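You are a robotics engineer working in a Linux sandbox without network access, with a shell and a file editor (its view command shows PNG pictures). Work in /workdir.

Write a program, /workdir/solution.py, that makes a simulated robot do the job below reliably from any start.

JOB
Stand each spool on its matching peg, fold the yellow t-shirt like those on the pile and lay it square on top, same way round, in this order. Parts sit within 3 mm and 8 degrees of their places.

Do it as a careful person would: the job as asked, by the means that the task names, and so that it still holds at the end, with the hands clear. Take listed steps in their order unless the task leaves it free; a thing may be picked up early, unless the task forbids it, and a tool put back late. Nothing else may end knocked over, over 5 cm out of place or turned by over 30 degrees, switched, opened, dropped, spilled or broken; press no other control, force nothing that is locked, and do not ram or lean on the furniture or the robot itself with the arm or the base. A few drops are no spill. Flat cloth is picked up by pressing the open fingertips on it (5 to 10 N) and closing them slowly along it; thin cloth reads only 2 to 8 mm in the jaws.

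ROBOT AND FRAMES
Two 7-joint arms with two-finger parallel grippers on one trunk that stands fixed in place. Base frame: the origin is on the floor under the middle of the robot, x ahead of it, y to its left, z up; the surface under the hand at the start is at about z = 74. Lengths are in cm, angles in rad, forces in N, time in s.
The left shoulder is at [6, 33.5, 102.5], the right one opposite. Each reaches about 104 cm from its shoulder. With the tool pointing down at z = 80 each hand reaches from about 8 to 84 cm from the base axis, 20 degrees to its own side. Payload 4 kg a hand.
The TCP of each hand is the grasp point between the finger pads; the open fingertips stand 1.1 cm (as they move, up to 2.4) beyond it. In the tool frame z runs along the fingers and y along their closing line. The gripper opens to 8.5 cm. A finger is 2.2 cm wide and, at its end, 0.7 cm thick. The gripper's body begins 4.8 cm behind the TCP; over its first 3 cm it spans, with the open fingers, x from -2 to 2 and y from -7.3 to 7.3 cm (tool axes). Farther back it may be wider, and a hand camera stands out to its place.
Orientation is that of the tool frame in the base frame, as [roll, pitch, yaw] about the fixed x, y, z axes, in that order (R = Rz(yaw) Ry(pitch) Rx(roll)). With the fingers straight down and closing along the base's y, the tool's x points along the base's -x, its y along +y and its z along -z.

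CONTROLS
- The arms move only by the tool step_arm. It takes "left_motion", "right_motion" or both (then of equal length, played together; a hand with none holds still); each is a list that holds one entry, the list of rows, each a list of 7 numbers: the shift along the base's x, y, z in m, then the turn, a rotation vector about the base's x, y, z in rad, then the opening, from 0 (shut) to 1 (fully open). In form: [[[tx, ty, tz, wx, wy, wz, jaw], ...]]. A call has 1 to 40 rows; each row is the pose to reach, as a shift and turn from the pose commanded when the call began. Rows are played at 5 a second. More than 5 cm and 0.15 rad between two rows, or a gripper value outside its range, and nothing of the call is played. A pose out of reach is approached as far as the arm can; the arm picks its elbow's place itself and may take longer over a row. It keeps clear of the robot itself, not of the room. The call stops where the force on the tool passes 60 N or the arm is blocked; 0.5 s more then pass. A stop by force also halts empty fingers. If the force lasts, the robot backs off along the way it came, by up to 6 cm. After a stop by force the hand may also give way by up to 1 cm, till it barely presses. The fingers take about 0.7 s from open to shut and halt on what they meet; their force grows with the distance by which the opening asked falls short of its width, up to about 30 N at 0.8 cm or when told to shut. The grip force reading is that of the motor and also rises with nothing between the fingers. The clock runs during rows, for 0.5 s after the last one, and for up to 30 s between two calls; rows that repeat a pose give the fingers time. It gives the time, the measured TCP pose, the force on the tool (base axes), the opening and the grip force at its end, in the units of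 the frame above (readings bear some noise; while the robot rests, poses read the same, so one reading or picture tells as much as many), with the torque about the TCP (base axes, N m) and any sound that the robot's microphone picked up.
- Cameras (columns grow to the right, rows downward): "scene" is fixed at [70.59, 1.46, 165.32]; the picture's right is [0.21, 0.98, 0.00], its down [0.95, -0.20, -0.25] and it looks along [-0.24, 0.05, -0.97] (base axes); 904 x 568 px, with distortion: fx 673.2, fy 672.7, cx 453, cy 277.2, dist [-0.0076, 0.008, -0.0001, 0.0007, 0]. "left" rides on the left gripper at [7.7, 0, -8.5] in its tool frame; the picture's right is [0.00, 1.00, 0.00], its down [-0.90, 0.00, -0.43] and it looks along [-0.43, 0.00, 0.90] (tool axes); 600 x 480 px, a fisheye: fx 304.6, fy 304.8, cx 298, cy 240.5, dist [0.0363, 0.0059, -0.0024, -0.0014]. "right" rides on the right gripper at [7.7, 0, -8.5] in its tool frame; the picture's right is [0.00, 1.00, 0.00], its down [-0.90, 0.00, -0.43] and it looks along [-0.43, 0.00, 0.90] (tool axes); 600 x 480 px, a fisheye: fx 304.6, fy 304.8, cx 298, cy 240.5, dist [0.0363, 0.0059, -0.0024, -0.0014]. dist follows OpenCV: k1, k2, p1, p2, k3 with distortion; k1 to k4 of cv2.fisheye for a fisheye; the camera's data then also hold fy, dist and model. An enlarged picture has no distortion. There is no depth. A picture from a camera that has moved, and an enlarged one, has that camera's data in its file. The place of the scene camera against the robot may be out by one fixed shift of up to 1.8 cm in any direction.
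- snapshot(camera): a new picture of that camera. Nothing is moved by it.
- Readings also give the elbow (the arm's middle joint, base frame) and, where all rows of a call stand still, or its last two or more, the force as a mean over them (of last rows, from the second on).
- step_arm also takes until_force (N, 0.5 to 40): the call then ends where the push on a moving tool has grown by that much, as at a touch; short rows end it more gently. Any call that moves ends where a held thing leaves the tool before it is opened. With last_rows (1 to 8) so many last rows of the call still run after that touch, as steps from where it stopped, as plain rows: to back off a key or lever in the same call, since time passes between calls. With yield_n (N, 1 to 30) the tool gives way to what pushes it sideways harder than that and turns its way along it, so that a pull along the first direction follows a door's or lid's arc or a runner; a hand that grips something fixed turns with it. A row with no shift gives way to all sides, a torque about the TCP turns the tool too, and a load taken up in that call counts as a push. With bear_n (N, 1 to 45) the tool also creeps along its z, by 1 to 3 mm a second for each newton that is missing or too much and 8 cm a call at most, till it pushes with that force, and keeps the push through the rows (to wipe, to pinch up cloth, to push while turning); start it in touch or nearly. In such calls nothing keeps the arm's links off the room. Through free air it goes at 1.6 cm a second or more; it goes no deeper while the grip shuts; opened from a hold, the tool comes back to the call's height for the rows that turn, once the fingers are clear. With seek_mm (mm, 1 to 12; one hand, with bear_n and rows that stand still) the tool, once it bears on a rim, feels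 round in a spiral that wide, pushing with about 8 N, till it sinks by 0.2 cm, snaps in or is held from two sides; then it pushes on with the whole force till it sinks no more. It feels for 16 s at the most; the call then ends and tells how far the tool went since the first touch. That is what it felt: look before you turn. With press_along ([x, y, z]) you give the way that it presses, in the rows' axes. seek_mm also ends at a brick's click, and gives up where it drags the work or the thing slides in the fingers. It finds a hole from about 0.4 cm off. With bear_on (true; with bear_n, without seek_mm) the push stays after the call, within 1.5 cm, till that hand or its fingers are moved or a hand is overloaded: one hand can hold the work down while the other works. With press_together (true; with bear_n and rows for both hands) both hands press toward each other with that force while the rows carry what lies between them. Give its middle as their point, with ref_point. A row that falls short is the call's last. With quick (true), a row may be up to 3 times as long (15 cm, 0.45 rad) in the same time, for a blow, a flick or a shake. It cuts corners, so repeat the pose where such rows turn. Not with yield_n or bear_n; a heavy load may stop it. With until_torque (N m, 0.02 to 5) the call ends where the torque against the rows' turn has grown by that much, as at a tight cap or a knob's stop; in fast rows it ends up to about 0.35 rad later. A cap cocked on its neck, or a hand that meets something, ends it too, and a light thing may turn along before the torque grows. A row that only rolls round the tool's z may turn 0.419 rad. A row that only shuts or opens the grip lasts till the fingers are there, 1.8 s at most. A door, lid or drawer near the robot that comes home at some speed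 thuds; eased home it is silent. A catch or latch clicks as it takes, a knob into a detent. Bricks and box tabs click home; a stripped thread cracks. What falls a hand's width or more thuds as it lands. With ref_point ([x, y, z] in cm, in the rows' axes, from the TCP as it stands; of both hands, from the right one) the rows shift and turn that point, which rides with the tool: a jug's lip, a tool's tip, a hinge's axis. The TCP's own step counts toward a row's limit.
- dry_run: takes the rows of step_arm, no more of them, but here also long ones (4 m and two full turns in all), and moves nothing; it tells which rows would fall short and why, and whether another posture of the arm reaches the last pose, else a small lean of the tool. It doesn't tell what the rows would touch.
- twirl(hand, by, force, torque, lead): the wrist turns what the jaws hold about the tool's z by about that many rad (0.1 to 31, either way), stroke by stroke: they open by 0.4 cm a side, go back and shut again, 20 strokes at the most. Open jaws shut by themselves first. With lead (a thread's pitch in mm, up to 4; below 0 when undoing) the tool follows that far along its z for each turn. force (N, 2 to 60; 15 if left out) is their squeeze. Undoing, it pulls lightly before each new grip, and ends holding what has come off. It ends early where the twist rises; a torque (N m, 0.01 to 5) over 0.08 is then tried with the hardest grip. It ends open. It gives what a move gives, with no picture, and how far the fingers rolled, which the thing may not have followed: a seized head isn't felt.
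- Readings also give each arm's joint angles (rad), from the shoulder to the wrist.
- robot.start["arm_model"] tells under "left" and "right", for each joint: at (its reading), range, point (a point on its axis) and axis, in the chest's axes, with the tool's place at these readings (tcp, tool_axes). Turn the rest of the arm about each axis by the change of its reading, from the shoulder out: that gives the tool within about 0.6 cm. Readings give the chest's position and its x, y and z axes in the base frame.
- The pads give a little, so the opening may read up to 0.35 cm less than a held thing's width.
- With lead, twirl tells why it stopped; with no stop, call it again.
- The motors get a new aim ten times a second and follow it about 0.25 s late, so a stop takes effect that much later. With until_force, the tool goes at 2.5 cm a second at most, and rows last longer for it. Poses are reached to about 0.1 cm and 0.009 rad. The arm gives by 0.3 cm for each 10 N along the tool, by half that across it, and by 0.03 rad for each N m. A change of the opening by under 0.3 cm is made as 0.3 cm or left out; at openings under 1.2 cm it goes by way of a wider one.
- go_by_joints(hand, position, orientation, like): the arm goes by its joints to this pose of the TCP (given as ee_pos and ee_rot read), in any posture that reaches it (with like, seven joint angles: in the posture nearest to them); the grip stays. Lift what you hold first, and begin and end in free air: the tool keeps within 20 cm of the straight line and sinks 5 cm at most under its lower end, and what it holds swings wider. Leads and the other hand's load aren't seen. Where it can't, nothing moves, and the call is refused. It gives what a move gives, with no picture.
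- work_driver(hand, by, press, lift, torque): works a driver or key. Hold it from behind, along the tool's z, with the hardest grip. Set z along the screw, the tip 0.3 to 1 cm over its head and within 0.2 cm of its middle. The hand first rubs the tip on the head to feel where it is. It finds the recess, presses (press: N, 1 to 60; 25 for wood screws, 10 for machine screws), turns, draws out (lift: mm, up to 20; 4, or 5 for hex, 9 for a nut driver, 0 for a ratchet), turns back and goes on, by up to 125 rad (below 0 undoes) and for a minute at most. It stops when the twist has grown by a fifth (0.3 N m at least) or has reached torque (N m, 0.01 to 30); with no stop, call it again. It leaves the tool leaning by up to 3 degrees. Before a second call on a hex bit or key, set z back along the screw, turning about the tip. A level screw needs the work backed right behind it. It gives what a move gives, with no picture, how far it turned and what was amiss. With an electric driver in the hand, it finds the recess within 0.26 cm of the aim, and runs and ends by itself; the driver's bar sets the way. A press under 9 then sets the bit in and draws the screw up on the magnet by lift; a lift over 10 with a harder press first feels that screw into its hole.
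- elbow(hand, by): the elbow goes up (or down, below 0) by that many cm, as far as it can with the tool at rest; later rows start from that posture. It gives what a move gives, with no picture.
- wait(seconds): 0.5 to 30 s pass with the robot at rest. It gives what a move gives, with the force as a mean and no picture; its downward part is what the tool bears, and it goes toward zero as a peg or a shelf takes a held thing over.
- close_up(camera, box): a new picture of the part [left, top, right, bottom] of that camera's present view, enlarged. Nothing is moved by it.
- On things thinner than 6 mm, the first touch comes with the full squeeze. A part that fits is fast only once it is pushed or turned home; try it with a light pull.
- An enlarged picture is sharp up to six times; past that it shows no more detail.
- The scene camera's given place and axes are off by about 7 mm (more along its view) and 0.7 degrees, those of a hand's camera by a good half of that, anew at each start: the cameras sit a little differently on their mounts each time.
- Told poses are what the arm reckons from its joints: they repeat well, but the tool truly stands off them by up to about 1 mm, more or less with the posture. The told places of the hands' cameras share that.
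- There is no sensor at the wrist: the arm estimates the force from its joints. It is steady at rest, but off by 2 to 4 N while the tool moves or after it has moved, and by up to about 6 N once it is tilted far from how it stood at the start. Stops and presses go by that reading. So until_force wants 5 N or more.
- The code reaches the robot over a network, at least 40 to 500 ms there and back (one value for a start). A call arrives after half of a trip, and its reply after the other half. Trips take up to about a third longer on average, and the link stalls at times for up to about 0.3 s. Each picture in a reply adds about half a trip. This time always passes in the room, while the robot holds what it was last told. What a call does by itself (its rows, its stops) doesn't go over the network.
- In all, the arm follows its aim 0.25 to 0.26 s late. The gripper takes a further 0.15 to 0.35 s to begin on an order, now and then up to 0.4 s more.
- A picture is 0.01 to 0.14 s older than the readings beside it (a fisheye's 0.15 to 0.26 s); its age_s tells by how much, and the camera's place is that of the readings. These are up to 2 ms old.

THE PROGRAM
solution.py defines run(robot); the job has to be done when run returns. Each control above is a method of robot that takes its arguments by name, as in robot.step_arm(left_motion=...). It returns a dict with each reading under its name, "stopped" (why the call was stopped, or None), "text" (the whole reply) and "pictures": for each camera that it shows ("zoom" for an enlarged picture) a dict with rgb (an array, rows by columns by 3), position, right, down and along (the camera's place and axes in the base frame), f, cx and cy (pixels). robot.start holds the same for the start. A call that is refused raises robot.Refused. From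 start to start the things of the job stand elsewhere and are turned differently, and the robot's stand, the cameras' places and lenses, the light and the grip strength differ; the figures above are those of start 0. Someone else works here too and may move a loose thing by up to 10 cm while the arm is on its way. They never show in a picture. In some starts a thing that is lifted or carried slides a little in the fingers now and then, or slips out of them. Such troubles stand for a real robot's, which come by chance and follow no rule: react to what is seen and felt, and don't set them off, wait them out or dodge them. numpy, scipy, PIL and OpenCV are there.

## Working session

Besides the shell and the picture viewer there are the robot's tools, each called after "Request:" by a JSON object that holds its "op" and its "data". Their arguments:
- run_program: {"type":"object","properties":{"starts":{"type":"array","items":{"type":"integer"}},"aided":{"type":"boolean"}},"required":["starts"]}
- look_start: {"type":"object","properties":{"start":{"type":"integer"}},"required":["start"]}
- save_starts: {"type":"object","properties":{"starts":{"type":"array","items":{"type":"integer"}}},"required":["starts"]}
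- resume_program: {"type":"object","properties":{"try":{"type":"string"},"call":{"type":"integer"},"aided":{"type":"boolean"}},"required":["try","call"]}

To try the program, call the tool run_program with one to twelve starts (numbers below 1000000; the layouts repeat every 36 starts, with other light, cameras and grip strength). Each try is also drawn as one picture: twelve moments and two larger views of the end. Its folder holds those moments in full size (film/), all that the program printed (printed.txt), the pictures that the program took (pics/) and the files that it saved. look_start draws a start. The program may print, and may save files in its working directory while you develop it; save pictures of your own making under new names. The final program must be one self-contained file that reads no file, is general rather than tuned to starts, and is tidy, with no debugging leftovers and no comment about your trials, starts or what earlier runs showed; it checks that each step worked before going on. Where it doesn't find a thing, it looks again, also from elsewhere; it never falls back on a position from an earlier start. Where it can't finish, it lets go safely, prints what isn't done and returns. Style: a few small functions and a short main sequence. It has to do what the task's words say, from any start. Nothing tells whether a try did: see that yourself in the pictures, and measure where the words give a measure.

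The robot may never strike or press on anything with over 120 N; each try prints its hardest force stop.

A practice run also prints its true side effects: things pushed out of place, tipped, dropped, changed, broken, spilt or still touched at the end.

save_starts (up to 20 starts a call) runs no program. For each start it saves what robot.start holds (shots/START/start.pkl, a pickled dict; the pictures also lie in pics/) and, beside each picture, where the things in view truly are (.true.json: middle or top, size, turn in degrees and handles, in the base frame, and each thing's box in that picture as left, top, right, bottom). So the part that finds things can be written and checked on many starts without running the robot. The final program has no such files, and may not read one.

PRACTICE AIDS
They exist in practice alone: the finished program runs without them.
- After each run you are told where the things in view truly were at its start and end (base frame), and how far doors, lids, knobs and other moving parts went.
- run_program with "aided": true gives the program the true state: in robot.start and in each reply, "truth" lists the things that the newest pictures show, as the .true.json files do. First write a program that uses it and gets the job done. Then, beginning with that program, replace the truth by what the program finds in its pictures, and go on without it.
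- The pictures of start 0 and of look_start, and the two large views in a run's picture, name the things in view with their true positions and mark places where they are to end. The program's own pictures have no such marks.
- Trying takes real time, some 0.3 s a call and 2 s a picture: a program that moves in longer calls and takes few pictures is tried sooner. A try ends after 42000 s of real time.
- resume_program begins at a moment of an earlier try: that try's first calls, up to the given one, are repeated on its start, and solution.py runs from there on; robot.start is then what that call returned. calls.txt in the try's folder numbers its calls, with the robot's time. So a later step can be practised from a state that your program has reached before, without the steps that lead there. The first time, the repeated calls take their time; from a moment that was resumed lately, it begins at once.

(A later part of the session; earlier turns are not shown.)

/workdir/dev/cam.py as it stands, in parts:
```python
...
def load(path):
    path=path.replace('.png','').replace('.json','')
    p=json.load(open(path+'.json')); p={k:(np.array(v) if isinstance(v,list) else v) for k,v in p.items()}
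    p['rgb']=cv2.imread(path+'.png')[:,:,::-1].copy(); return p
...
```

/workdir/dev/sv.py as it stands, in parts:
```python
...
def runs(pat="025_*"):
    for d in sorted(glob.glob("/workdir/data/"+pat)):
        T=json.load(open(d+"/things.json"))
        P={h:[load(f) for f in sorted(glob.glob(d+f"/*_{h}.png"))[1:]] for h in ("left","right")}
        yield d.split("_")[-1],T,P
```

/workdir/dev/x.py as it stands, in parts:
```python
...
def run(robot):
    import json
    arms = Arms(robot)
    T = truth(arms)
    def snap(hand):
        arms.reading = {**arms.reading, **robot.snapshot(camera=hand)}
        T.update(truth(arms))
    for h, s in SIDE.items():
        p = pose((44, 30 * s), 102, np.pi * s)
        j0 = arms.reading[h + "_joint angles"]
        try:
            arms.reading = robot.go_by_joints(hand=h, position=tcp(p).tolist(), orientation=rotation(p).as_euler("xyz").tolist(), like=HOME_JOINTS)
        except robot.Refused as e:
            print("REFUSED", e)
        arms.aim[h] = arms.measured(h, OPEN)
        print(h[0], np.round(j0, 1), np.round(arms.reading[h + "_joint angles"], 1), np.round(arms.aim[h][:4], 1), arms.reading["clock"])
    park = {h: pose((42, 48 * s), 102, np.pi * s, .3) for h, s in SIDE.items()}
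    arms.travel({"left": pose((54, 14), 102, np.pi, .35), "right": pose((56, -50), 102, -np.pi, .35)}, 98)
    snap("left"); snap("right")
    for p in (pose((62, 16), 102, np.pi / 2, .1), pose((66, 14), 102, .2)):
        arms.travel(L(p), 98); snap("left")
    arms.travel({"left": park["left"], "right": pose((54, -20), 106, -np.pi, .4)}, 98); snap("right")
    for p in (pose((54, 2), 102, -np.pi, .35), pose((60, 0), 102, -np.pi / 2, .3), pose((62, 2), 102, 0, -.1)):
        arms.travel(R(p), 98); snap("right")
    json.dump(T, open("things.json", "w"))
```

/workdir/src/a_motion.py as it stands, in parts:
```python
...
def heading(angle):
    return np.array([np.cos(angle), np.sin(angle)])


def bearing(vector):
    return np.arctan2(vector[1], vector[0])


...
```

View /workdir/dev/o.jpg

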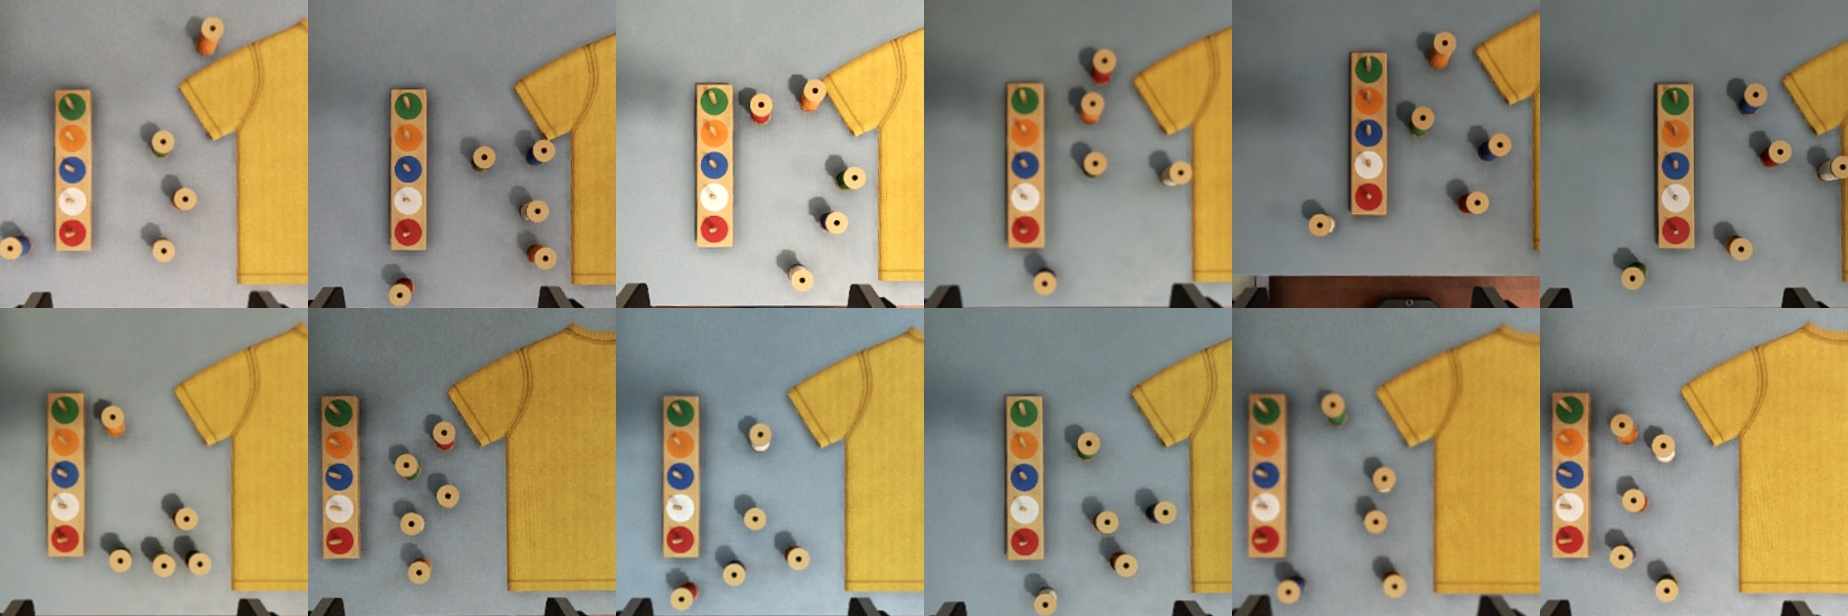

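```bash
cd /workdir; cat > src/b_vision.py <<'EOF'


# ---------------------------------------------------------------- seeing

class View:
    """A hand camera's picture; mount is how far the camera is shifted and turned on the hand."""

    def __init__(self, picture, mount):
        told = np.array([picture["right"], picture["down"], picture["along"]])
        self.picture = picture
        self.place = picture["position"] + mount[:3] @ told
        self.axes = Rotation.from_rotvec(mount[3:]).as_matrix() @ told
        self.focus = np.array([picture["f"], picture["fy"]])
        self.middle = np.array([picture["cx"], picture["cy"]])

    def bend(self, angle):
        return angle * np.polyval([*self.picture["dist"][::-1], 1], angle ** 2)

    def pixels(self, points):
        ray = (points - self.place) @ self.axes.T
        aside = np.linalg.norm(ray[..., :2], axis=-1, keepdims=True) + 1e-9
        angle = np.minimum(np.arctan2(aside, ray[..., 2:]), 1.4)
        return self.middle + self.focus * ray[..., :2] / aside * self.bend(angle)

    def spot(self, pixel, z):
        """Where the ray through a pixel comes to a height."""
        offset = (pixel - self.middle) / self.focus
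        angles = np.linspace(0, 1.4, 300)
        angle = np.interp(np.linalg.norm(offset), self.bend(angles), angles)
        ray = np.append(np.sin(angle) * heading(bearing(offset)), np.cos(angle)) @ self.axes
        return (self.place + ray * (z - self.place[2]) / ray[2])[:2]

    def colours(self, spots, z):
        """The colours seen at a grid of x, y spots at a height; black outside the picture."""
        heights = np.broadcast_to(z, spots.shape[:2])[..., None]
        pixels = self.pixels(np.concatenate([spots, heights], -1)).astype(np.float32)
        return cv2.remap(self.picture["rgb"], pixels, None, cv2.INTER_LINEAR).astype(np.float32)


def grid(centre, reach, scale):
    """A square of x, y spots round a centre, with so many to the cm."""
    steps = np.arange(-int(reach * scale), int(reach * scale) + 1) / scale
    return np.asarray(centre)[:2] + np.stack(np.meshgrid(steps, steps, indexing="ij"), -1)


def circles(centre, radii, angles):
    return centre + np.multiply.outer(radii, heading(angles).T)


def tinted(colours, hues, saturations):
    hue, saturation, value = cv2.split(cv2.cvtColor(colours, cv2.COLOR_RGB2HSV))
    return (((hue - hues[0]) % 360 < (hues[1] - hues[0]) % 360) & (value > 25)
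            & (saturation >= saturations[0]) & (saturation <= saturations[1]))


def ring_mean(image, inner, outer, scale):
    """The mean of an image over a ring round each of its pixels."""
    distance = np.linalg.norm(grid((0, 0), outer, scale), axis=-1)
    ring = ((distance >= inner) & (distance <= outer)).astype(np.float32)
    return cv2.filter2D(image.astype(np.float32), -1, ring / ring.sum())


def peaks(score, spots, least, apart):
    """The spots where a score is highest, the best first."""
    score, found = score.copy(), []
    while score.max() > least:
        found.append(spots[np.unravel_index(score.argmax(), score.shape)])
        score[np.linalg.norm(spots - found[-1], axis=-1) < apart] = least
    return found


WOOD = (18, 50), (0.22, 0.68)


def find_holes(view, centre, reach, z):
    """The middles of spool tops at a height: dark holes in rings of bare wood."""
    spots = grid(centre, reach, 8)
    colours = view.colours(spots, z)
    light = colours[..., 0] + 1
    darkness = 1 - ring_mean(light, 0, 0.25, 8) / ring_mean(light, 0.7, 1.15, 8)
    wooden = ring_mean(tinted(colours, *WOOD), 0.7, 1.15, 8)
    return [centre_hole(view, spot, z) for spot in peaks(darkness * (wooden > 0.85), spots, 0.35, 2.0)]


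def centre_hole(view, spot, z):
    for _ in range(3):
        spots = grid(spot, 0.7, 30)
        light = view.colours(spots, z)[..., 0]
        inside = np.linalg.norm(spots - spot, axis=-1) < 0.7
        bright, dark = np.percentile(light[inside], [85, 5])
        weight = np.clip((bright - light) / (bright - dark + 1) - 0.3, 0, 0.4) * inside + 1e-6
        spot = np.tensordot(weight, spots, 2) / weight.sum()
    return spot


def gather(sightings, within):
    """Groups (view, spot) pairs by the thing that they show."""
    groups = []
    for view, spot in sightings:
        near = [group for group in groups if np.linalg.norm(group[0][1] - spot) < within]
        if near:
            near[0].append((view, spot))
        else:
            groups.append([(view, spot)])
    return groups


def fit_mount(groups, z):
    """The camera mount at which all views agree on where the spots are."""
    rays = [[(view.picture, view.pixels(np.append(spot, z))) for view, spot in group] for group in groups]

    def errors(mount):
        seen = [np.array([View(picture, mount).spot(pixel, z) for picture, pixel in group]) for group in rays]
        scatter = np.concatenate([spots - spots.mean(0) for spots in seen]).ravel()
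        return np.append(scatter / 0.04, mount / np.repeat([0.3, 0.006], 3))

    return least_squares(errors, np.zeros(6), loss="soft_l1", x_scale=np.repeat([0.3, 0.006], 3)).x
EOF
cat > dev/t1.py <<'EOF'
from dev.sv import *
exec(open('src/a_motion.py').read()); exec(open('src/b_vision.py').read())
import pickle, time
out={}
for n,T,P in runs():
    tr=np.array([T[c+" spool"]["centre"][:2] for c in NAMES])
    for h,pics in (("left",P["left"]),("right",P["right"][2:])):
        t0=time.time()
        views=[View(p,np.zeros(6)) for p in pics]
        S=[(v,s) for v in views for s in find_holes(v,(66,10),28,78)]
        G=gather(S,2.2)
        m=fit_mount(G,78); out[n,h]=m
        views=[View(p,m) for p in pics]
        S2=[(v,s) for v in views for s in find_holes(v,(66,10),28,78)]
        e=lambda S:np.array([s-tr[np.argmin(np.linalg.norm(tr-s,axis=1))] for v,s in S])
        print(n,h[0],[len(g) for g in G],"raw max %.2f"%np.linalg.norm(e(S),axis=1).max(),"cal mean",np.round(e(S2).mean(0),2),"sd",np.round(e(S2).std(0),2),"max %.2f"%np.linalg.norm(e(S2),axis=1).max(),np.round(m[:3],2),np.round(np.degrees(m[3:]),2),"%.1fs"%(time.time()-t0))
pickle.dump(out,open('dev/mounts.pkl','wb'))
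EOF
PYTHONPATH=. python3 dev/t1.py
```

```text
Traceback (most recent call last):
  File "/workdir/dev/t1.py", line 1, in <module>
    from dev.sv import *
  File "/workdir/dev/sv.py", line 1, in <module>
    import glob, json, numpy as np, cv2
ModuleNotFoundError: No module named 'cv2'
```

```bash
cd /workdir; echo $PYTHONPATH; cat > dev/py <<'EOF'
#!/bin/bash
cd /workdir; PYTHONPATH=/workdir:$PYTHONPATH exec python3 "$@"
EOF
chmod +x dev/py; dev/py dev/t1.py
```

```text
start11 l [3, 3, 3, 3, 3, 1, 1, 1, 2, 1, 1, 1, 1, 1, 1, 1, 1, 1, 2, 1, 1] raw max 27.97 cal mean [-1.1   0.54] sd [10.45 10.03] max 31.23 [-0.29 -0.12  0.04] [-0.07  0.1   0.33] 1.5s
start11 r [3, 3, 3, 3, 2, 5, 2, 3, 1, 2, 3, 1, 1, 1, 1, 2, 1, 1, 1, 1, 1] raw max 31.66 cal mean [-5.22 -8.98] sd [ 6.2  14.07] max 31.82 [ 0.24 -0.17  1.  ] [-0.22 -0.01 -0.16] 1.4s
start12 l [3, 3, 3, 3, 3, 1, 1, 1, 1] raw max 27.89 cal mean [0.81 2.67] sd [4.67 7.22] max 27.70 [ 0.35  0.07 -0.23] [-0.18 -0.15  0.19] 0.8s
start12 r [3, 3, 3, 3, 3, 1, 2, 2, 1, 2, 1, 1] raw max 23.52 cal mean [ 1.22 -4.86] sd [6.28 7.29] max 23.04 [-0.02 -0.03  0.05] [0.11 0.21 0.6 ] 1.0s
start13 l [3, 3, 2, 3, 1, 2, 3, 2, 4, 1, 1, 2, 2, 2, 1, 2, 2, 1, 1, 2, 1] raw max 31.58 cal mean [-1.69  5.84] sd [ 5.58 14.83] max 30.78 [ 1.48 -1.08  8.28] [-1.59  2.26  0.48] 1.6s
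start13 r [3, 3, 3, 3, 3, 2, 2, 1, 1, 1, 1, 1, 2, 3, 1, 1, 1, 1, 1, 1, 2, 1, 1, 2, 1, 1, 1, 1] raw max 31.43 cal mean [-0.97 -4.83] sd [ 9.62 13.24] max 31.45 [-0.19  0.45  0.41] [-0.57 -0.49 -0.05] 1.6s
start14 l [3, 3, 3, 3, 3, 1, 2, 1] raw max 27.18 cal mean [0.97 4.22] sd [3.71 8.8 ] max 27.65 [0.05 0.42 0.24] [ 0.09 -0.05 -0.22] 0.6s
start14 r [3, 3, 3, 3, 3, 1] raw max 13.75 cal mean [0.44 0.87] sd [1.69 2.85] max 13.77 [-0.21  0.05 -0.36] [-0.03 -0.04 -0.49] 0.7s
start16 l [3, 3, 3, 3, 3, 1, 1, 1, 1] raw max 30.14 cal mean [4.22 2.01] sd [9.32 4.74] max 30.31 [0.13 0.14 0.01] [-0.15  0.17  0.08] 0.7s
start16 r [3, 3, 3, 3, 3, 2, 1, 2, 1, 2, 1, 1, 1] raw max 22.70 cal mean [-5.16  4.87] sd [6.11 7.46] max 23.27 [0.58 0.56 0.07] [-0.89  0.37  0.81] 0.9s
start17 l [3, 3, 2, 3, 3, 1, 1] raw max 17.42 cal mean [-1.35  1.91] sd [3.27 4.6 ] max 17.80 [0.17 0.25 0.04] [0.04 0.03 0.05] 0.7s
start17 r [3, 3, 3, 3, 3, 1, 3, 1, 1] raw max 20.27 cal mean [-2.3   3.08] sd [3.82 7.96] max 19.67 [0.09 0.03 0.37] [-0.58  0.11  0.04] 0.8s
start20 l [3, 3, 3, 3, 3, 2, 1, 1, 2, 2, 3, 1, 3, 1, 2, 1, 1] raw max 32.00 cal mean [-1.7   6.72] sd [ 8.27 10.72] max 31.36 [1.12 0.5  2.43] [-1.73  1.48 -0.08] 1.2s
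start20 r [3, 3, 3, 3, 4, 3, 1, 1, 3, 1, 1, 2, 1, 1, 1, 1, 1, 1, 1] raw max 29.16 cal mean [ 0.13 -6.78] sd [10.12  9.48] max 29.31 [ 0.44 -0.01  0.15] [-0.41 -0.37 -0.84] 1.2s
start22 l [3, 3, 3, 3, 3, 1, 1] raw max 18.36 cal mean [0.18 1.29] sd [4.4  3.89] max 18.09 [ 0.19 -0.04  0.07] [-0.03 -0.06 -0.16] 0.6s
start22 r [3, 3, 3, 3, 3, 1, 1, 1] raw max 28.61 cal mean [-0.57  0.07] sd [2.74 0.3 ] max 11.24 [-0.31 -0.05  0.26] [0.2  0.22 0.4 ] 0.8s
start26 l [3, 3, 3, 3, 3, 1, 1] raw max 14.21 cal mean [-1.04 -0.06] sd [3.35 2.42] max 14.57 [ 0.21 -0.13 -0.09] [ 0.06 -0.3   0.03] 0.8s
start26 r [3, 3, 3, 3, 3, 1] raw max 13.52 cal mean [-0.47  0.86] sd [0.92 3.16] max 13.70 [ 0.01 -0.38 -0.28] [ 0.32  0.11 -0.12] 0.7s
start31 l [3, 3, 3, 3, 3, 1] raw max 14.46 cal mean [-0.56  0.79] sd [1.87 3.05] max 14.80 [-0.06 -0.01 -0.  ] [-0.1  -0.09 -0.27] 0.6s
start31 r [3, 3, 3, 3, 3, 1, 1, 1, 2, 2] raw max 24.11 cal mean [-3.42 -4.28] sd [5.72 7.45] max 23.14 [0.54 0.1  0.74] [ 0.1  -0.3  -0.49] 0.9s
start39 l [3, 3, 3, 3, 3, 1, 1, 1, 1] raw max 14.81 cal mean [0.01 1.84] sd [2.96 4.33] max 14.59 [-0.23  0.08  0.46] [-0.07 -0.19  0.61] 0.7s
start39 r [3, 3, 3, 3, 3, 1, 1] raw max 29.49 cal mean [-0.28 -3.26] sd [1.6  7.99] max 29.28 [ 0.09  0.15 -0.21] [-0.52  0.09 -0.17] 0.7s
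start9 l [3, 3, 3, 3, 3, 1, 2, 1, 1, 1] raw max 20.58 cal mean [-0.01  3.55] sd [5.99 6.41] max 20.87 [ 1.59 -0.08  0.14] [0.31 1.42 3.03] 1.0s
start9 r [3, 3, 3, 3, 3, 1, 1, 1] raw max 35.37 cal mean [-1.09 -3.31] sd [2.96 9.59] max 35.26 [-0.05 -0.11 -0.1 ] [ 0.1  -0.3   0.15] 0.7s
```

```bash
cd /workdir; cat > dev/t2.py <<'EOF'
from dev.sv import *
exec(open('src/a_motion.py').read()); exec(open('src/b_vision.py').read())
A=[];B=[];ims=[]
for n,T,P in runs():
    tr=np.array([T[c+" spool"]["centre"][:2] for c in NAMES])
    for h,pics in (("left",P["left"]),("right",P["right"][2:])):
        for p in pics:
            v=View(p,np.zeros(6))
            for s in find_holes(v,(66,10),28,78):
                ring=v.colours(circles(s,np.linspace(.7,1.15,4),np.linspace(0,6.28,24)),78); c=v.colours(grid(s,.15,20),78)[...,0].mean()
                hsv=cv2.cvtColor(ring,cv2.COLOR_RGB2HSV).reshape(-1,3)
                sec=ring[...,0].mean(0)
                row=[1-c/ring[...,0].mean(),*np.median(hsv,0),sec.min()/sec.max(),np.linalg.norm(s-v.place[:2])]
                ok=np.linalg.norm(tr-s,axis=1).min()<1.5
                (A if ok else B).append(row)
                if not ok and row[3]>90: ims.append(v.colours(grid(s,2.5,12),78)[...,::-1].astype(np.uint8))
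np.set_printoptions(precision=2,suppress=True)
print(len(A),len(B)); print(np.percentile(A,[0,2,50,98,100],axis=0)); print(np.percentile(B,[0,2,50,90,98,100],axis=0))
B=np.array(B); print(B[B[:,3]>90][:40])
ims=ims[:40]; ims+=[ims[0]*0]*(-len(ims)%20)
cv2.imwrite('dev/o.jpg',np.vstack([np.hstack(ims[i:i+20]) for i in range(0,len(ims),20)]))
EOF
dev/py dev/t2.py
```

```text
357 215
[[  0.51  28.24   0.39  69.5    0.11   0.18]
 [  0.65  29.68   0.42 145.84   0.92   1.98]
 [  0.87  36.11   0.5  208.     0.98  12.24]
 [  0.96  41.79   0.62 254.     0.99  25.68]
 [  0.97  43.8    0.66 255.     1.    31.71]]
[[ -0.01   0.     0.     0.     0.    13.66]
 [  0.03  20.19   0.24  27.     0.05  18.9 ]
 [  0.45  30.     0.39  39.     0.26  27.21]
 [  0.59  37.7    0.52  90.8    0.37  36.11]
 [  0.87  43.53   0.56 114.72   0.75  42.35]
 [  1.    46.52   0.6  162.     0.89  48.69]]
[[  0.82  21.88   0.41 107.     0.11  26.38]
 [  0.74  22.5    0.4  100.5    0.11  28.3 ]
 [  0.62  23.08   0.24 106.5    0.21  31.29]
 [  0.66  22.6    0.24 101.5    0.22  33.2 ]
 [  0.8   27.42   0.39 105.     0.1   24.23]
 [  0.46  45.     0.33 101.5    0.4   37.74]
 [  0.34  41.6    0.3  130.     0.5   26.21]
 [  0.53  40.65   0.35  92.     0.5   37.45]
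 [  0.33  30.73   0.27 162.     0.86  13.66]
 [  0.47  39.51   0.35 115.     0.37  34.73]
 [  0.43  39.51   0.36 111.     0.37  37.64]
 [  0.56  38.96   0.36  99.     0.26  36.5 ]
 [  0.5   39.45   0.36 108.     0.22  33.12]
 [  0.51  40.65   0.31  98.     0.27  32.08]
 [  0.45  40.     0.33 114.     0.36  29.81]
 [  0.4   42.72   0.29 120.     0.4   27.59]
 [  0.47  45.     0.27 106.     0.43  38.92]
 [  0.46  43.85   0.28  92.     0.24  37.87]
 [  0.47  46.15   0.28  95.     0.34  35.68]
 [  0.46  46.52   0.25 107.     0.17  33.15]
 [  0.72  27.14   0.27 119.     0.2   31.02]
 [  0.64  20.     0.24 113.     0.18  35.49]]
```

```bash
cd /workdir; python3 - <<'EOF'
s=open('src/b_vision.py').read()
old=s[s.index('    darkness = 1 - ring_mean'):s.index('def centre_hole')]
new='''    ring = ring_mean(light, 0.7, 1.15, 8)
    even = ring_mean(light ** 2, 0.7, 1.15, 8) < 1.012 * ring ** 2
    wooden = (ring_mean(tinted(colours, *WOOD), 0.7, 1.15, 8) > 0.85) & (ring > 80)
    darkness = 1 - ring_mean(light, 0, 0.25, 8) / ring
    return [centre_hole(view, spot, z) for spot in peaks(darkness * (even & wooden), spots, 0.38, 2.0)]


'''
s=s.replace(old,new).replace("WOOD = (18, 50), (0.22, 0.68)","WOOD = (18, 54), (0.25, 0.74)")
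open('src/b_vision.py','w').write(s)
EOF
dev/py dev/t1.py
```

```text
start11 l [3, 3, 3, 3, 3] raw max 0.92 cal mean [-0.01 -0.23] sd [0.06 0.16] max 0.52 [-0.27 -0.11 -0.16] [-0.02  0.14  0.25] 0.9s
start11 r [3, 3, 3, 3, 2] raw max 0.93 cal mean [0.16 0.06] sd [0.08 0.04] max 0.28 [ 0.16 -0.21  0.66] [-0.05 -0.18  0.05] 0.9s
start12 l [3, 3, 3, 3, 3] raw max 0.68 cal mean [ 0.03 -0.13] sd [0.04 0.06] max 0.26 [ 0.35  0.07 -0.23] [-0.18 -0.15  0.19] 1.0s
start12 r [3, 3, 3, 3, 3] raw max 0.52 cal mean [0.03 0.14] sd [0.08 0.07] max 0.25 [-0.05 -0.09 -0.04] [0.24 0.18 0.59] 1.0s
start13 l [3, 3, 2, 3, 3] raw max 0.76 cal mean [ 0.04 -0.23] sd [0.15 0.09] max 0.36 [ 0.22  0.39 -0.64] [ 0.25 -0.52 -0.1 ] 1.0s
start13 r [3, 3, 3, 3, 3] raw max 0.29 cal mean [0.02 0.04] sd [0.03 0.02] max 0.08 [ 0.04 -0.03  0.  ] [ 0.25 -0.11 -0.1 ] 1.0s
start14 l [3, 3, 3, 3, 3] raw max 0.84 cal mean [-0.06 -0.18] sd [0.1  0.09] max 0.34 [0.07 0.41 0.1 ] [ 0.16 -0.01 -0.22] 1.0s
start14 r [3, 3, 3, 3, 2] raw max 0.27 cal mean [0.03 0.14] sd [0.03 0.05] max 0.20 [-0.    0.1  -0.24] [-0.11  0.2  -0.26] 0.9s
start16 l [3, 3, 3, 3, 3] raw max 0.17 cal mean [ 0.06 -0.09] sd [0.02 0.03] max 0.15 [0.13 0.14 0.01] [-0.15  0.17  0.08] 0.9s
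start16 r [3, 3, 3, 3, 3, 1] raw max 9.32 cal mean [-0.31  0.52] sd [1.51 1.65] max 9.26 [ 0.16  0.03 -0.53] [-0.05 -0.09  0.28] 1.0s
start17 l [3, 3, 2, 3, 3] raw max 0.59 cal mean [ 0.09 -0.18] sd [0.18 0.11] max 0.44 [0.17 0.25 0.04] [0.04 0.03 0.05] 1.0s
start17 r [3, 3, 3, 3, 3] raw max 0.65 cal mean [0.02 0.11] sd [0.08 0.05] max 0.23 [-0.04 -0.05  0.3 ] [-0.45 -0.07 -0.05] 1.0s
start20 l [3, 3, 3, 3, 3] raw max 0.65 cal mean [ 0.3  -0.09] sd [0.07 0.07] max 0.37 [ 0.14 -0.13  0.54] [ 0.01 -0.27 -0.11] 0.8s
start20 r [3, 3, 3, 3, 3] raw max 0.97 cal mean [0.25 0.14] sd [0.07 0.13] max 0.41 [ 0.41 -0.14  0.03] [-0.18 -0.44 -0.78] 0.8s
start22 l [3, 3, 3, 3, 3] raw max 0.52 cal mean [ 0.11 -0.13] sd [0.03 0.05] max 0.26 [ 0.19 -0.04  0.07] [-0.03 -0.06 -0.16] 0.9s
start22 r [3, 3, 3, 3, 3] raw max 0.93 cal mean [0.14 0.15] sd [0.03 0.03] max 0.27 [-0.31 -0.05  0.26] [0.2  0.22 0.4 ] 1.0s
start26 l [3, 3, 3, 3, 3] raw max 0.71 cal mean [0.15 0.08] sd [0.09 0.04] max 0.25 [ 0.21 -0.13 -0.09] [ 0.06 -0.3   0.03] 0.9s
start26 r [3, 3, 3, 3, 3] raw max 0.53 cal mean [-0.23  0.05] sd [0.04 0.03] max 0.30 [ 0.01 -0.38 -0.28] [ 0.32  0.11 -0.12] 1.0s
start31 l [3, 3, 3, 3, 3] raw max 0.30 cal mean [-0.08  0.  ] sd [0.09 0.05] max 0.22 [-0.06 -0.01 -0.  ] [-0.1  -0.09 -0.27] 1.0s
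start31 r [3, 3, 3, 3, 3] raw max 1.38 cal mean [0.06 0.14] sd [0.08 0.07] max 0.26 [0.57 0.09 0.67] [ 0.14 -0.25 -0.48] 1.0s
start39 l [3, 3, 3, 3, 3] raw max 0.46 cal mean [-0.02 -0.08] sd [0.07 0.06] max 0.20 [-0.23  0.08  0.46] [-0.07 -0.19  0.61] 1.0s
start39 r [3, 3, 3, 3, 3] raw max 1.10 cal mean [ 0.3  -0.39] sd [0.13 0.1 ] max 0.69 [ 0.09  0.15 -0.21] [-0.52  0.09 -0.17] 1.0s
start9 l [3, 3, 3, 3, 3] raw max 0.49 cal mean [-0.06 -0.04] sd [0.04 0.02] max 0.14 [0.07 0.02 0.53] [ 0.09 -0.28  0.23] 0.9s
start9 r [3, 3, 3, 3, 3] raw max 0.40 cal mean [ 0.13 -0.04] sd [0.06 0.03] max 0.20 [-0.05 -0.11 -0.1 ] [ 0.1  -0.3   0.15] 0.9s
```

```bash
cd /workdir; cat > dev/t3.py <<'EOF'
from dev.sv import *
exec(open('src/a_motion.py').read()); exec(open('src/b_vision.py').read())
import pickle
M=pickle.load(open('dev/mounts.pkl','rb'))
np.set_printoptions(precision=2,suppress=True,linewidth=200)
for n,T,P in runs():
    tr=np.array([T[c+" spool"]["centre"][:2] for c in NAMES])
    calls=[float(l.split()[1]) for l in open(f'runs/025_{n}/calls.txt')]
    for h,pics in (("left",P["left"]),("right",P["right"][2:])):
        views=[View(p,M[n,h]) for p in pics]
        S=[(v,s) for v in views for s in find_holes(v,(66,10),28,78)]
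        G=[g for g in gather(S,2.2) if len(g)>1]
        sc=np.concatenate([np.array([s for v,s in g])-np.mean([s for v,s in g],0) for g in G])
        per=[np.mean([s-tr[np.argmin(np.linalg.norm(tr-s,axis=1))] for w,s in S if w is v],0) for v in views]
        print(n,h[0],"scatter %.3f"%sc.std(),"trip %.2f"%(calls[5]-calls[4]),[p["age_s"] for p in pics],np.array(per).ravel())
EOF
dev/py dev/t3.py; cat runs/025_start39/calls.txt | tr '\n' ';'
```

```text
start11 l scatter 0.013 trip 3.60 [0.168, 0.173, 0.168] [-0.02 -0.23 -0.01 -0.24 -0.01 -0.22]
start11 r scatter 0.011 trip 3.60 [0.202, 0.197, 0.202] [0.17 0.06 0.15 0.06 0.17 0.06]
start12 l scatter 0.011 trip 3.70 [0.218, 0.238, 0.232] [ 0.03 -0.12  0.04 -0.14  0.04 -0.12]
start12 r scatter 0.013 trip 3.70 [0.256, 0.249, 0.234] [0.03 0.14 0.02 0.14 0.03 0.15]
start13 l scatter 0.012 trip 3.90 [0.188, 0.186, 0.175] [ 0.02 -0.22  0.   -0.24  0.1  -0.24]
start13 r scatter 0.010 trip 3.90 [0.215, 0.218, 0.208] [0.02 0.04 0.02 0.04 0.02 0.04]
start14 l scatter 0.009 trip 3.70 [0.204, 0.202, 0.209] [-0.05 -0.18 -0.07 -0.18 -0.06 -0.19]
start14 r scatter 0.009 trip 3.70 [0.171, 0.192, 0.2] [0.02 0.13 0.03 0.15 0.02 0.14]
start16 l scatter 0.008 trip 3.80 [0.191, 0.19, 0.214] [ 0.06 -0.09  0.06 -0.09  0.06 -0.09]
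start16 r scatter 0.009 trip 3.80 [0.177, 0.168, 0.169] [-0.96  1.23  0.08  0.1   0.09  0.1 ]
start17 l scatter 0.008 trip 4.00 [0.233, 0.241, 0.237] [ 0.1  -0.2   0.07 -0.15  0.1  -0.19]
start17 r scatter 0.009 trip 4.00 [0.2, 0.213, 0.202] [0.02 0.12 0.02 0.11 0.01 0.11]
start20 l scatter 0.016 trip 3.70 [0.213, 0.208, 0.203] [ 0.3  -0.09  0.31 -0.08  0.28 -0.09]
start20 r scatter 0.022 trip 3.70 [0.247, 0.242, 0.227] [0.25 0.14 0.26 0.14 0.25 0.13]
start22 l scatter 0.006 trip 4.50 [0.185, 0.191, 0.181] [ 0.12 -0.13  0.11 -0.12  0.11 -0.13]
start22 r scatter 0.006 trip 4.50 [0.21, 0.192, 0.213] [0.14 0.15 0.13 0.14 0.13 0.15]
start26 l scatter 0.007 trip 4.00 [0.233, 0.232, 0.222] [0.15 0.08 0.16 0.07 0.15 0.08]
start26 r scatter 0.009 trip 4.00 [0.167, 0.175, 0.196] [-0.24  0.05 -0.23  0.05 -0.23  0.05]
start31 l scatter 0.010 trip 3.90 [0.229, 0.229, 0.228] [-0.07  0.   -0.08  0.01 -0.08 -0.  ]
start31 r scatter 0.006 trip 3.90 [0.193, 0.191, 0.189] [0.06 0.14 0.07 0.14 0.06 0.13]
start39 l scatter 0.017 trip 3.70 [0.202, 0.2, 0.201] [-0.04 -0.09 -0.   -0.09 -0.03 -0.07]
start39 r scatter 0.013 trip 3.70 [0.217, 0.236, 0.235] [ 0.3  -0.39  0.31 -0.38  0.3  -0.39]
start9 l scatter 0.011 trip 3.70 [0.194, 0.2, 0.191] [-0.07 -0.04 -0.05 -0.04 -0.06 -0.02]
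start9 r scatter 0.008 trip 3.70 [0.18, 0.169, 0.159] [ 0.14 -0.04  0.13 -0.04  0.14 -0.04]
1 8.2 s go_by_joints;2 16.3 s go_by_joints;3 19.3 s step_arm;4 19.4 s snapshot;5 19.6 s snapshot;6 23.3 s step_arm;7 23.4 s snapshot;8 27.4 s step_arm;9 27.5 s snapshot;10 34.0 s step_arm;11 34.1 s snapshot;12 36.4 s step_arm;13 36.5 s snapshot;14 40.2 s step_arm;15 40.3 s snapshot;16 44.0 s step_arm;17 44.1 s snapshot;
```

```bash
cd /workdir; cat > dev/t4.py <<'EOF'
from dev.sv import *
exec(open('src/a_motion.py').read()); exec(open('src/b_vision.py').read())
import pickle
M=pickle.load(open('dev/mounts.pkl','rb'))
np.set_printoptions(precision=2,suppress=True,linewidth=200)
for n,T,P in runs():
    tr=np.array([T[c+" spool"]["centre"][:2] for c in NAMES])
    for h,pics in (("left",P["left"]),("right",P["right"][2:])):
        views=[View(p,M[n,h]) for p in pics]
        S=[(v,s) for v in views for s in find_holes(v,(66,10),28,78)]
        G=[g for g in gather(S,2.2) if len(g)>1]
        c=np.array([np.mean([s for v,s in g],0) for g in G]); t=np.array([tr[np.argmin(np.linalg.norm(tr-s,axis=1))] for s in c])
        a=(c-c.mean(0))@[1,1j]; b=(t-t.mean(0))@[1,1j]; k=(a*b.conj()).sum()/(b*b.conj()).sum()
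        e0=c.mean(0)-t.mean(0)
        print(n,h[0],"scale %.3f rot %.2f res %.3f"%(abs(k),np.degrees(np.angle(k)),np.abs(a-k*b).std()),"shift",e0,"at",t.mean(0), M[n,h][:3], pics[0]["f"])
EOF
dev/py dev/t4.py
```

```text
start11 l scale 0.993 rot 0.53 res 0.011 shift [-0.01 -0.23] at [63.06 13.66] [-0.27 -0.11 -0.16] 304.6
start11 r scale 0.995 rot -0.18 res 0.015 shift [0.17 0.06] at [63.06 13.66] [ 0.16 -0.21  0.66] 304.6
start12 l scale 0.996 rot 0.19 res 0.019 shift [ 0.03 -0.13] at [57.44  6.26] [ 0.35  0.07 -0.23] 304.6
start12 r scale 0.998 rot 0.50 res 0.022 shift [0.03 0.14] at [57.44  6.26] [-0.05 -0.09 -0.04] 304.6
start13 l scale 1.017 rot -0.07 res 0.017 shift [ 0.02 -0.23] at [62.26  5.62] [ 0.22  0.39 -0.64] 304.6
start13 r scale 1.001 rot -0.03 res 0.017 shift [0.02 0.04] at [62.26  5.62] [ 0.04 -0.03  0.  ] 304.6
start14 l scale 1.011 rot -0.04 res 0.011 shift [-0.06 -0.18] at [64.66  8.68] [0.07 0.41 0.1 ] 304.6
start14 r scale 1.004 rot -0.00 res 0.012 shift [0.02 0.14] at [64.66  8.68] [-0.    0.1  -0.24] 304.6
start16 l scale 1.000 rot -0.04 res 0.020 shift [ 0.06 -0.09] at [66.46  5.8 ] [0.13 0.14 0.01] 304.6
start16 r scale 0.997 rot -0.12 res 0.016 shift [0.08 0.1 ] at [66.46  5.8 ] [ 0.16  0.03 -0.53] 304.6
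start17 l scale 1.015 rot 0.38 res 0.007 shift [ 0.1 -0.2] at [60.54  4.5 ] [0.17 0.25 0.04] 304.6
start17 r scale 1.005 rot 0.33 res 0.008 shift [0.02 0.11] at [60.54  4.5 ] [-0.04 -0.05  0.3 ] 304.6
start20 l scale 0.990 rot -0.14 res 0.006 shift [ 0.3  -0.09] at [56.74 11.52] [ 0.14 -0.13  0.54] 304.6
start20 r scale 0.988 rot -0.59 res 0.009 shift [0.25 0.14] at [56.74 11.52] [ 0.41 -0.14  0.03] 304.6
start22 l scale 0.998 rot 0.35 res 0.012 shift [ 0.11 -0.13] at [60.6  16.88] [ 0.19 -0.04  0.07] 304.6
start22 r scale 1.003 rot -0.12 res 0.012 shift [0.14 0.15] at [60.6  16.88] [-0.31 -0.05  0.26] 304.6
start26 l scale 0.991 rot 0.08 res 0.008 shift [0.15 0.08] at [55.3  14.88] [ 0.21 -0.13 -0.09] 304.6
start26 r scale 1.001 rot 0.19 res 0.010 shift [-0.23  0.05] at [55.3  14.88] [ 0.01 -0.38 -0.28] 304.6
start31 l scale 1.010 rot 0.17 res 0.015 shift [-0.08  0.  ] at [56.5  8.2] [-0.06 -0.01 -0.  ] 304.6
start31 r scale 1.012 rot -0.15 res 0.015 shift [0.06 0.14] at [56.5  8.2] [0.57 0.09 0.67] 304.6
start39 l scale 0.995 rot 0.34 res 0.008 shift [-0.02 -0.08] at [58.06 16.48] [-0.23  0.08  0.46] 304.6
start39 r scale 0.987 rot -0.40 res 0.007 shift [ 0.3  -0.39] at [58.06 16.48] [ 0.09  0.15 -0.21] 304.6
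start9 l scale 0.999 rot 0.01 res 0.018 shift [-0.06 -0.04] at [59.76 18.96] [0.07 0.02 0.53] 304.6
start9 r scale 0.996 rot 0.21 res 0.021 shift [ 0.13 -0.04] at [59.76 18.96] [-0.05 -0.11 -0.1 ] 304.6
```

```bash
cd /workdir; cat > dev/t5.py <<'EOF'
from dev.sv import *
exec(open('src/a_motion.py').read()); exec(open('src/b_vision.py').read())
import pickle
M=pickle.load(open('dev/mounts.pkl','rb'))
np.set_printoptions(precision=2,suppress=True,linewidth=200)
TH={c:[] for c in NAMES}; DI={c:[] for c in NAMES}; O={k:[] for k in("board","table","shirt","green","print")}
hsv=lambda c: cv2.cvtColor(np.float32(c).reshape(1,1,3),cv2.COLOR_RGB2HSV)[0,0]
for n,T,P in runs():
    H=np.array(T["spool holder"]["centre"][:2])
    for h,pics in (("left",P["left"]),("right",P["right"][2:])):
        for p in pics:
            v=View(p,M[n,h]); holes=find_holes(v,(66,10),28,78)
            for k,c in enumerate(NAMES):
                t=np.array(T[c+" spool"]["centre"][:2]); s=[s for s in holes if np.linalg.norm(s-t)<1]
                if s and np.linalg.norm(s[0]-v.place[:2])>.3*(v.place[2]-76):
                    s=s[0]; ang=bearing(v.place[:2]-s)+np.linspace(-.6,.6,7)
                    col=v.colours(circles(s,np.full(6,1.25),ang),np.linspace(75,76.4,6)[:,None]).reshape(-1,3)
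                    TH[c].append(hsv(np.median(col,0)))
                DI[c].append(hsv(np.median(v.colours(circles(H+[4.6*(k-2),0],np.array([1.2,1.5]),np.linspace(0,6.28,20)),75.6).reshape(-1,3),0)))
            O["board"].append(hsv(np.median(v.colours(H+np.array([[[x,y] for x in(-6.9,-2.3,2.3,6.9) for y in(-1.8,1.8)]]),75.6)[0],0)))
    v=View(P["right"][1],M[n,"right"]); c=np.array(T["yellow t-shirt"]["centre"][:2])
    for d in ((-15,10),(-15,-10),(10,10),(10,-10),(8,-20),(8,20)): O["shirt"].append(hsv(np.median(v.colours(grid(c+d,1,3),74.3).reshape(-1,3),0)))
    for d in ((-15,-18),(22,0),(20,-20)): O["table"].append(hsv(np.median(v.colours(grid(c+d,1,3),74.3).reshape(-1,3),0)))
    v=View(P["right"][0],M[n,"right"]); c=np.array(T["folded green t-shirt"]["centre"][:2])
    for col in v.colours(circles(c,np.array([7.3]),np.linspace(0,6,6)),78)[0]: O["green"].append(hsv(col))
for nm,D in (("thread",TH),("disc",DI),("",O)):
    for c,a in D.items():
        if not a: continue
        a=np.array(a); 
        if c=="red": a[:,0]=(a[:,0]+180)%360-180
        print(nm,c,len(a),*[np.percentile(a[:,i],[0,5,50,95,100]) for i in range(3)])
EOF
dev/py dev/t5.py
```

```text
thread red 39 [0.67 1.19 3.   5.98 6.96] [0.74 0.76 0.81 0.94 0.95] [ 57.    61.05 122.   195.8  209.  ]
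thread white 32 [27.1  27.76 33.38 39.24 45.41] [0.09 0.09 0.17 0.32 0.36] [ 93.    94.6  183.   226.15 253.5 ]
thread blue 45 [220.   220.54 222.86 231.9  237.89] [0.36 0.44 0.6  0.75 0.77] [ 31.5  35.   84.5 118.2 126. ]
thread orange 43 [19.03 20.08 23.25 27.55 28.83] [0.74 0.76 0.8  0.91 0.93] [ 97.   105.3  199.   234.65 240.5 ]
thread green 32 [ 97.24 101.93 111.64 119.65 121.82] [0.43 0.43 0.48 0.61 0.67] [ 41.    46.55  83.   110.97 119.5 ]
disc red 72 [1.43 1.71 2.43 3.59 4.47] [0.75 0.76 0.8  0.84 0.89] [103.5  145.82 169.75 207.12 234.5 ]
disc white 72 [16.67 26.23 32.69 60.   96.  ] [0.01 0.04 0.12 0.19 0.25] [167.   201.55 229.   254.72 255.  ]
disc blue 72 [215.83 217.55 219.46 222.29 223.01] [0.56 0.57 0.62 0.68 0.69] [ 56.5   84.85 114.5  141.93 164.  ]
disc orange 72 [20.82 22.21 25.34 29.03 30.08] [0.79 0.8  0.83 0.89 0.92] [139.5 170.4 203.5 245.5 254. ]
disc green 72 [103.29 106.27 112.11 120.92 125.77] [0.48 0.5  0.53 0.59 0.65] [ 46.   57.   89.  116.7 131. ]
 board 72 [27.49 30.07 33.57 37.68 38.91] [0.46 0.48 0.54 0.61 0.65] [137.5  171.15 199.5  238.58 254.  ]
 table 36 [ 20.    56.43 187.62 218.18 240.  ] [0.01 0.01 0.05 0.1  0.12] [108.  120.5 169.5 204.  213. ]
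 shirt 72 [32.98 35.   39.69 44.21 46.09] [0.63 0.65 0.72 0.78 0.79] [138.   157.1  197.   240.35 254.  ]
 green 72 [ 86.51  91.58 101.7  111.55 114.55] [0.21 0.24 0.3  0.35 0.36] [ 76.    93.55 139.5  184.45 190.  ]
```

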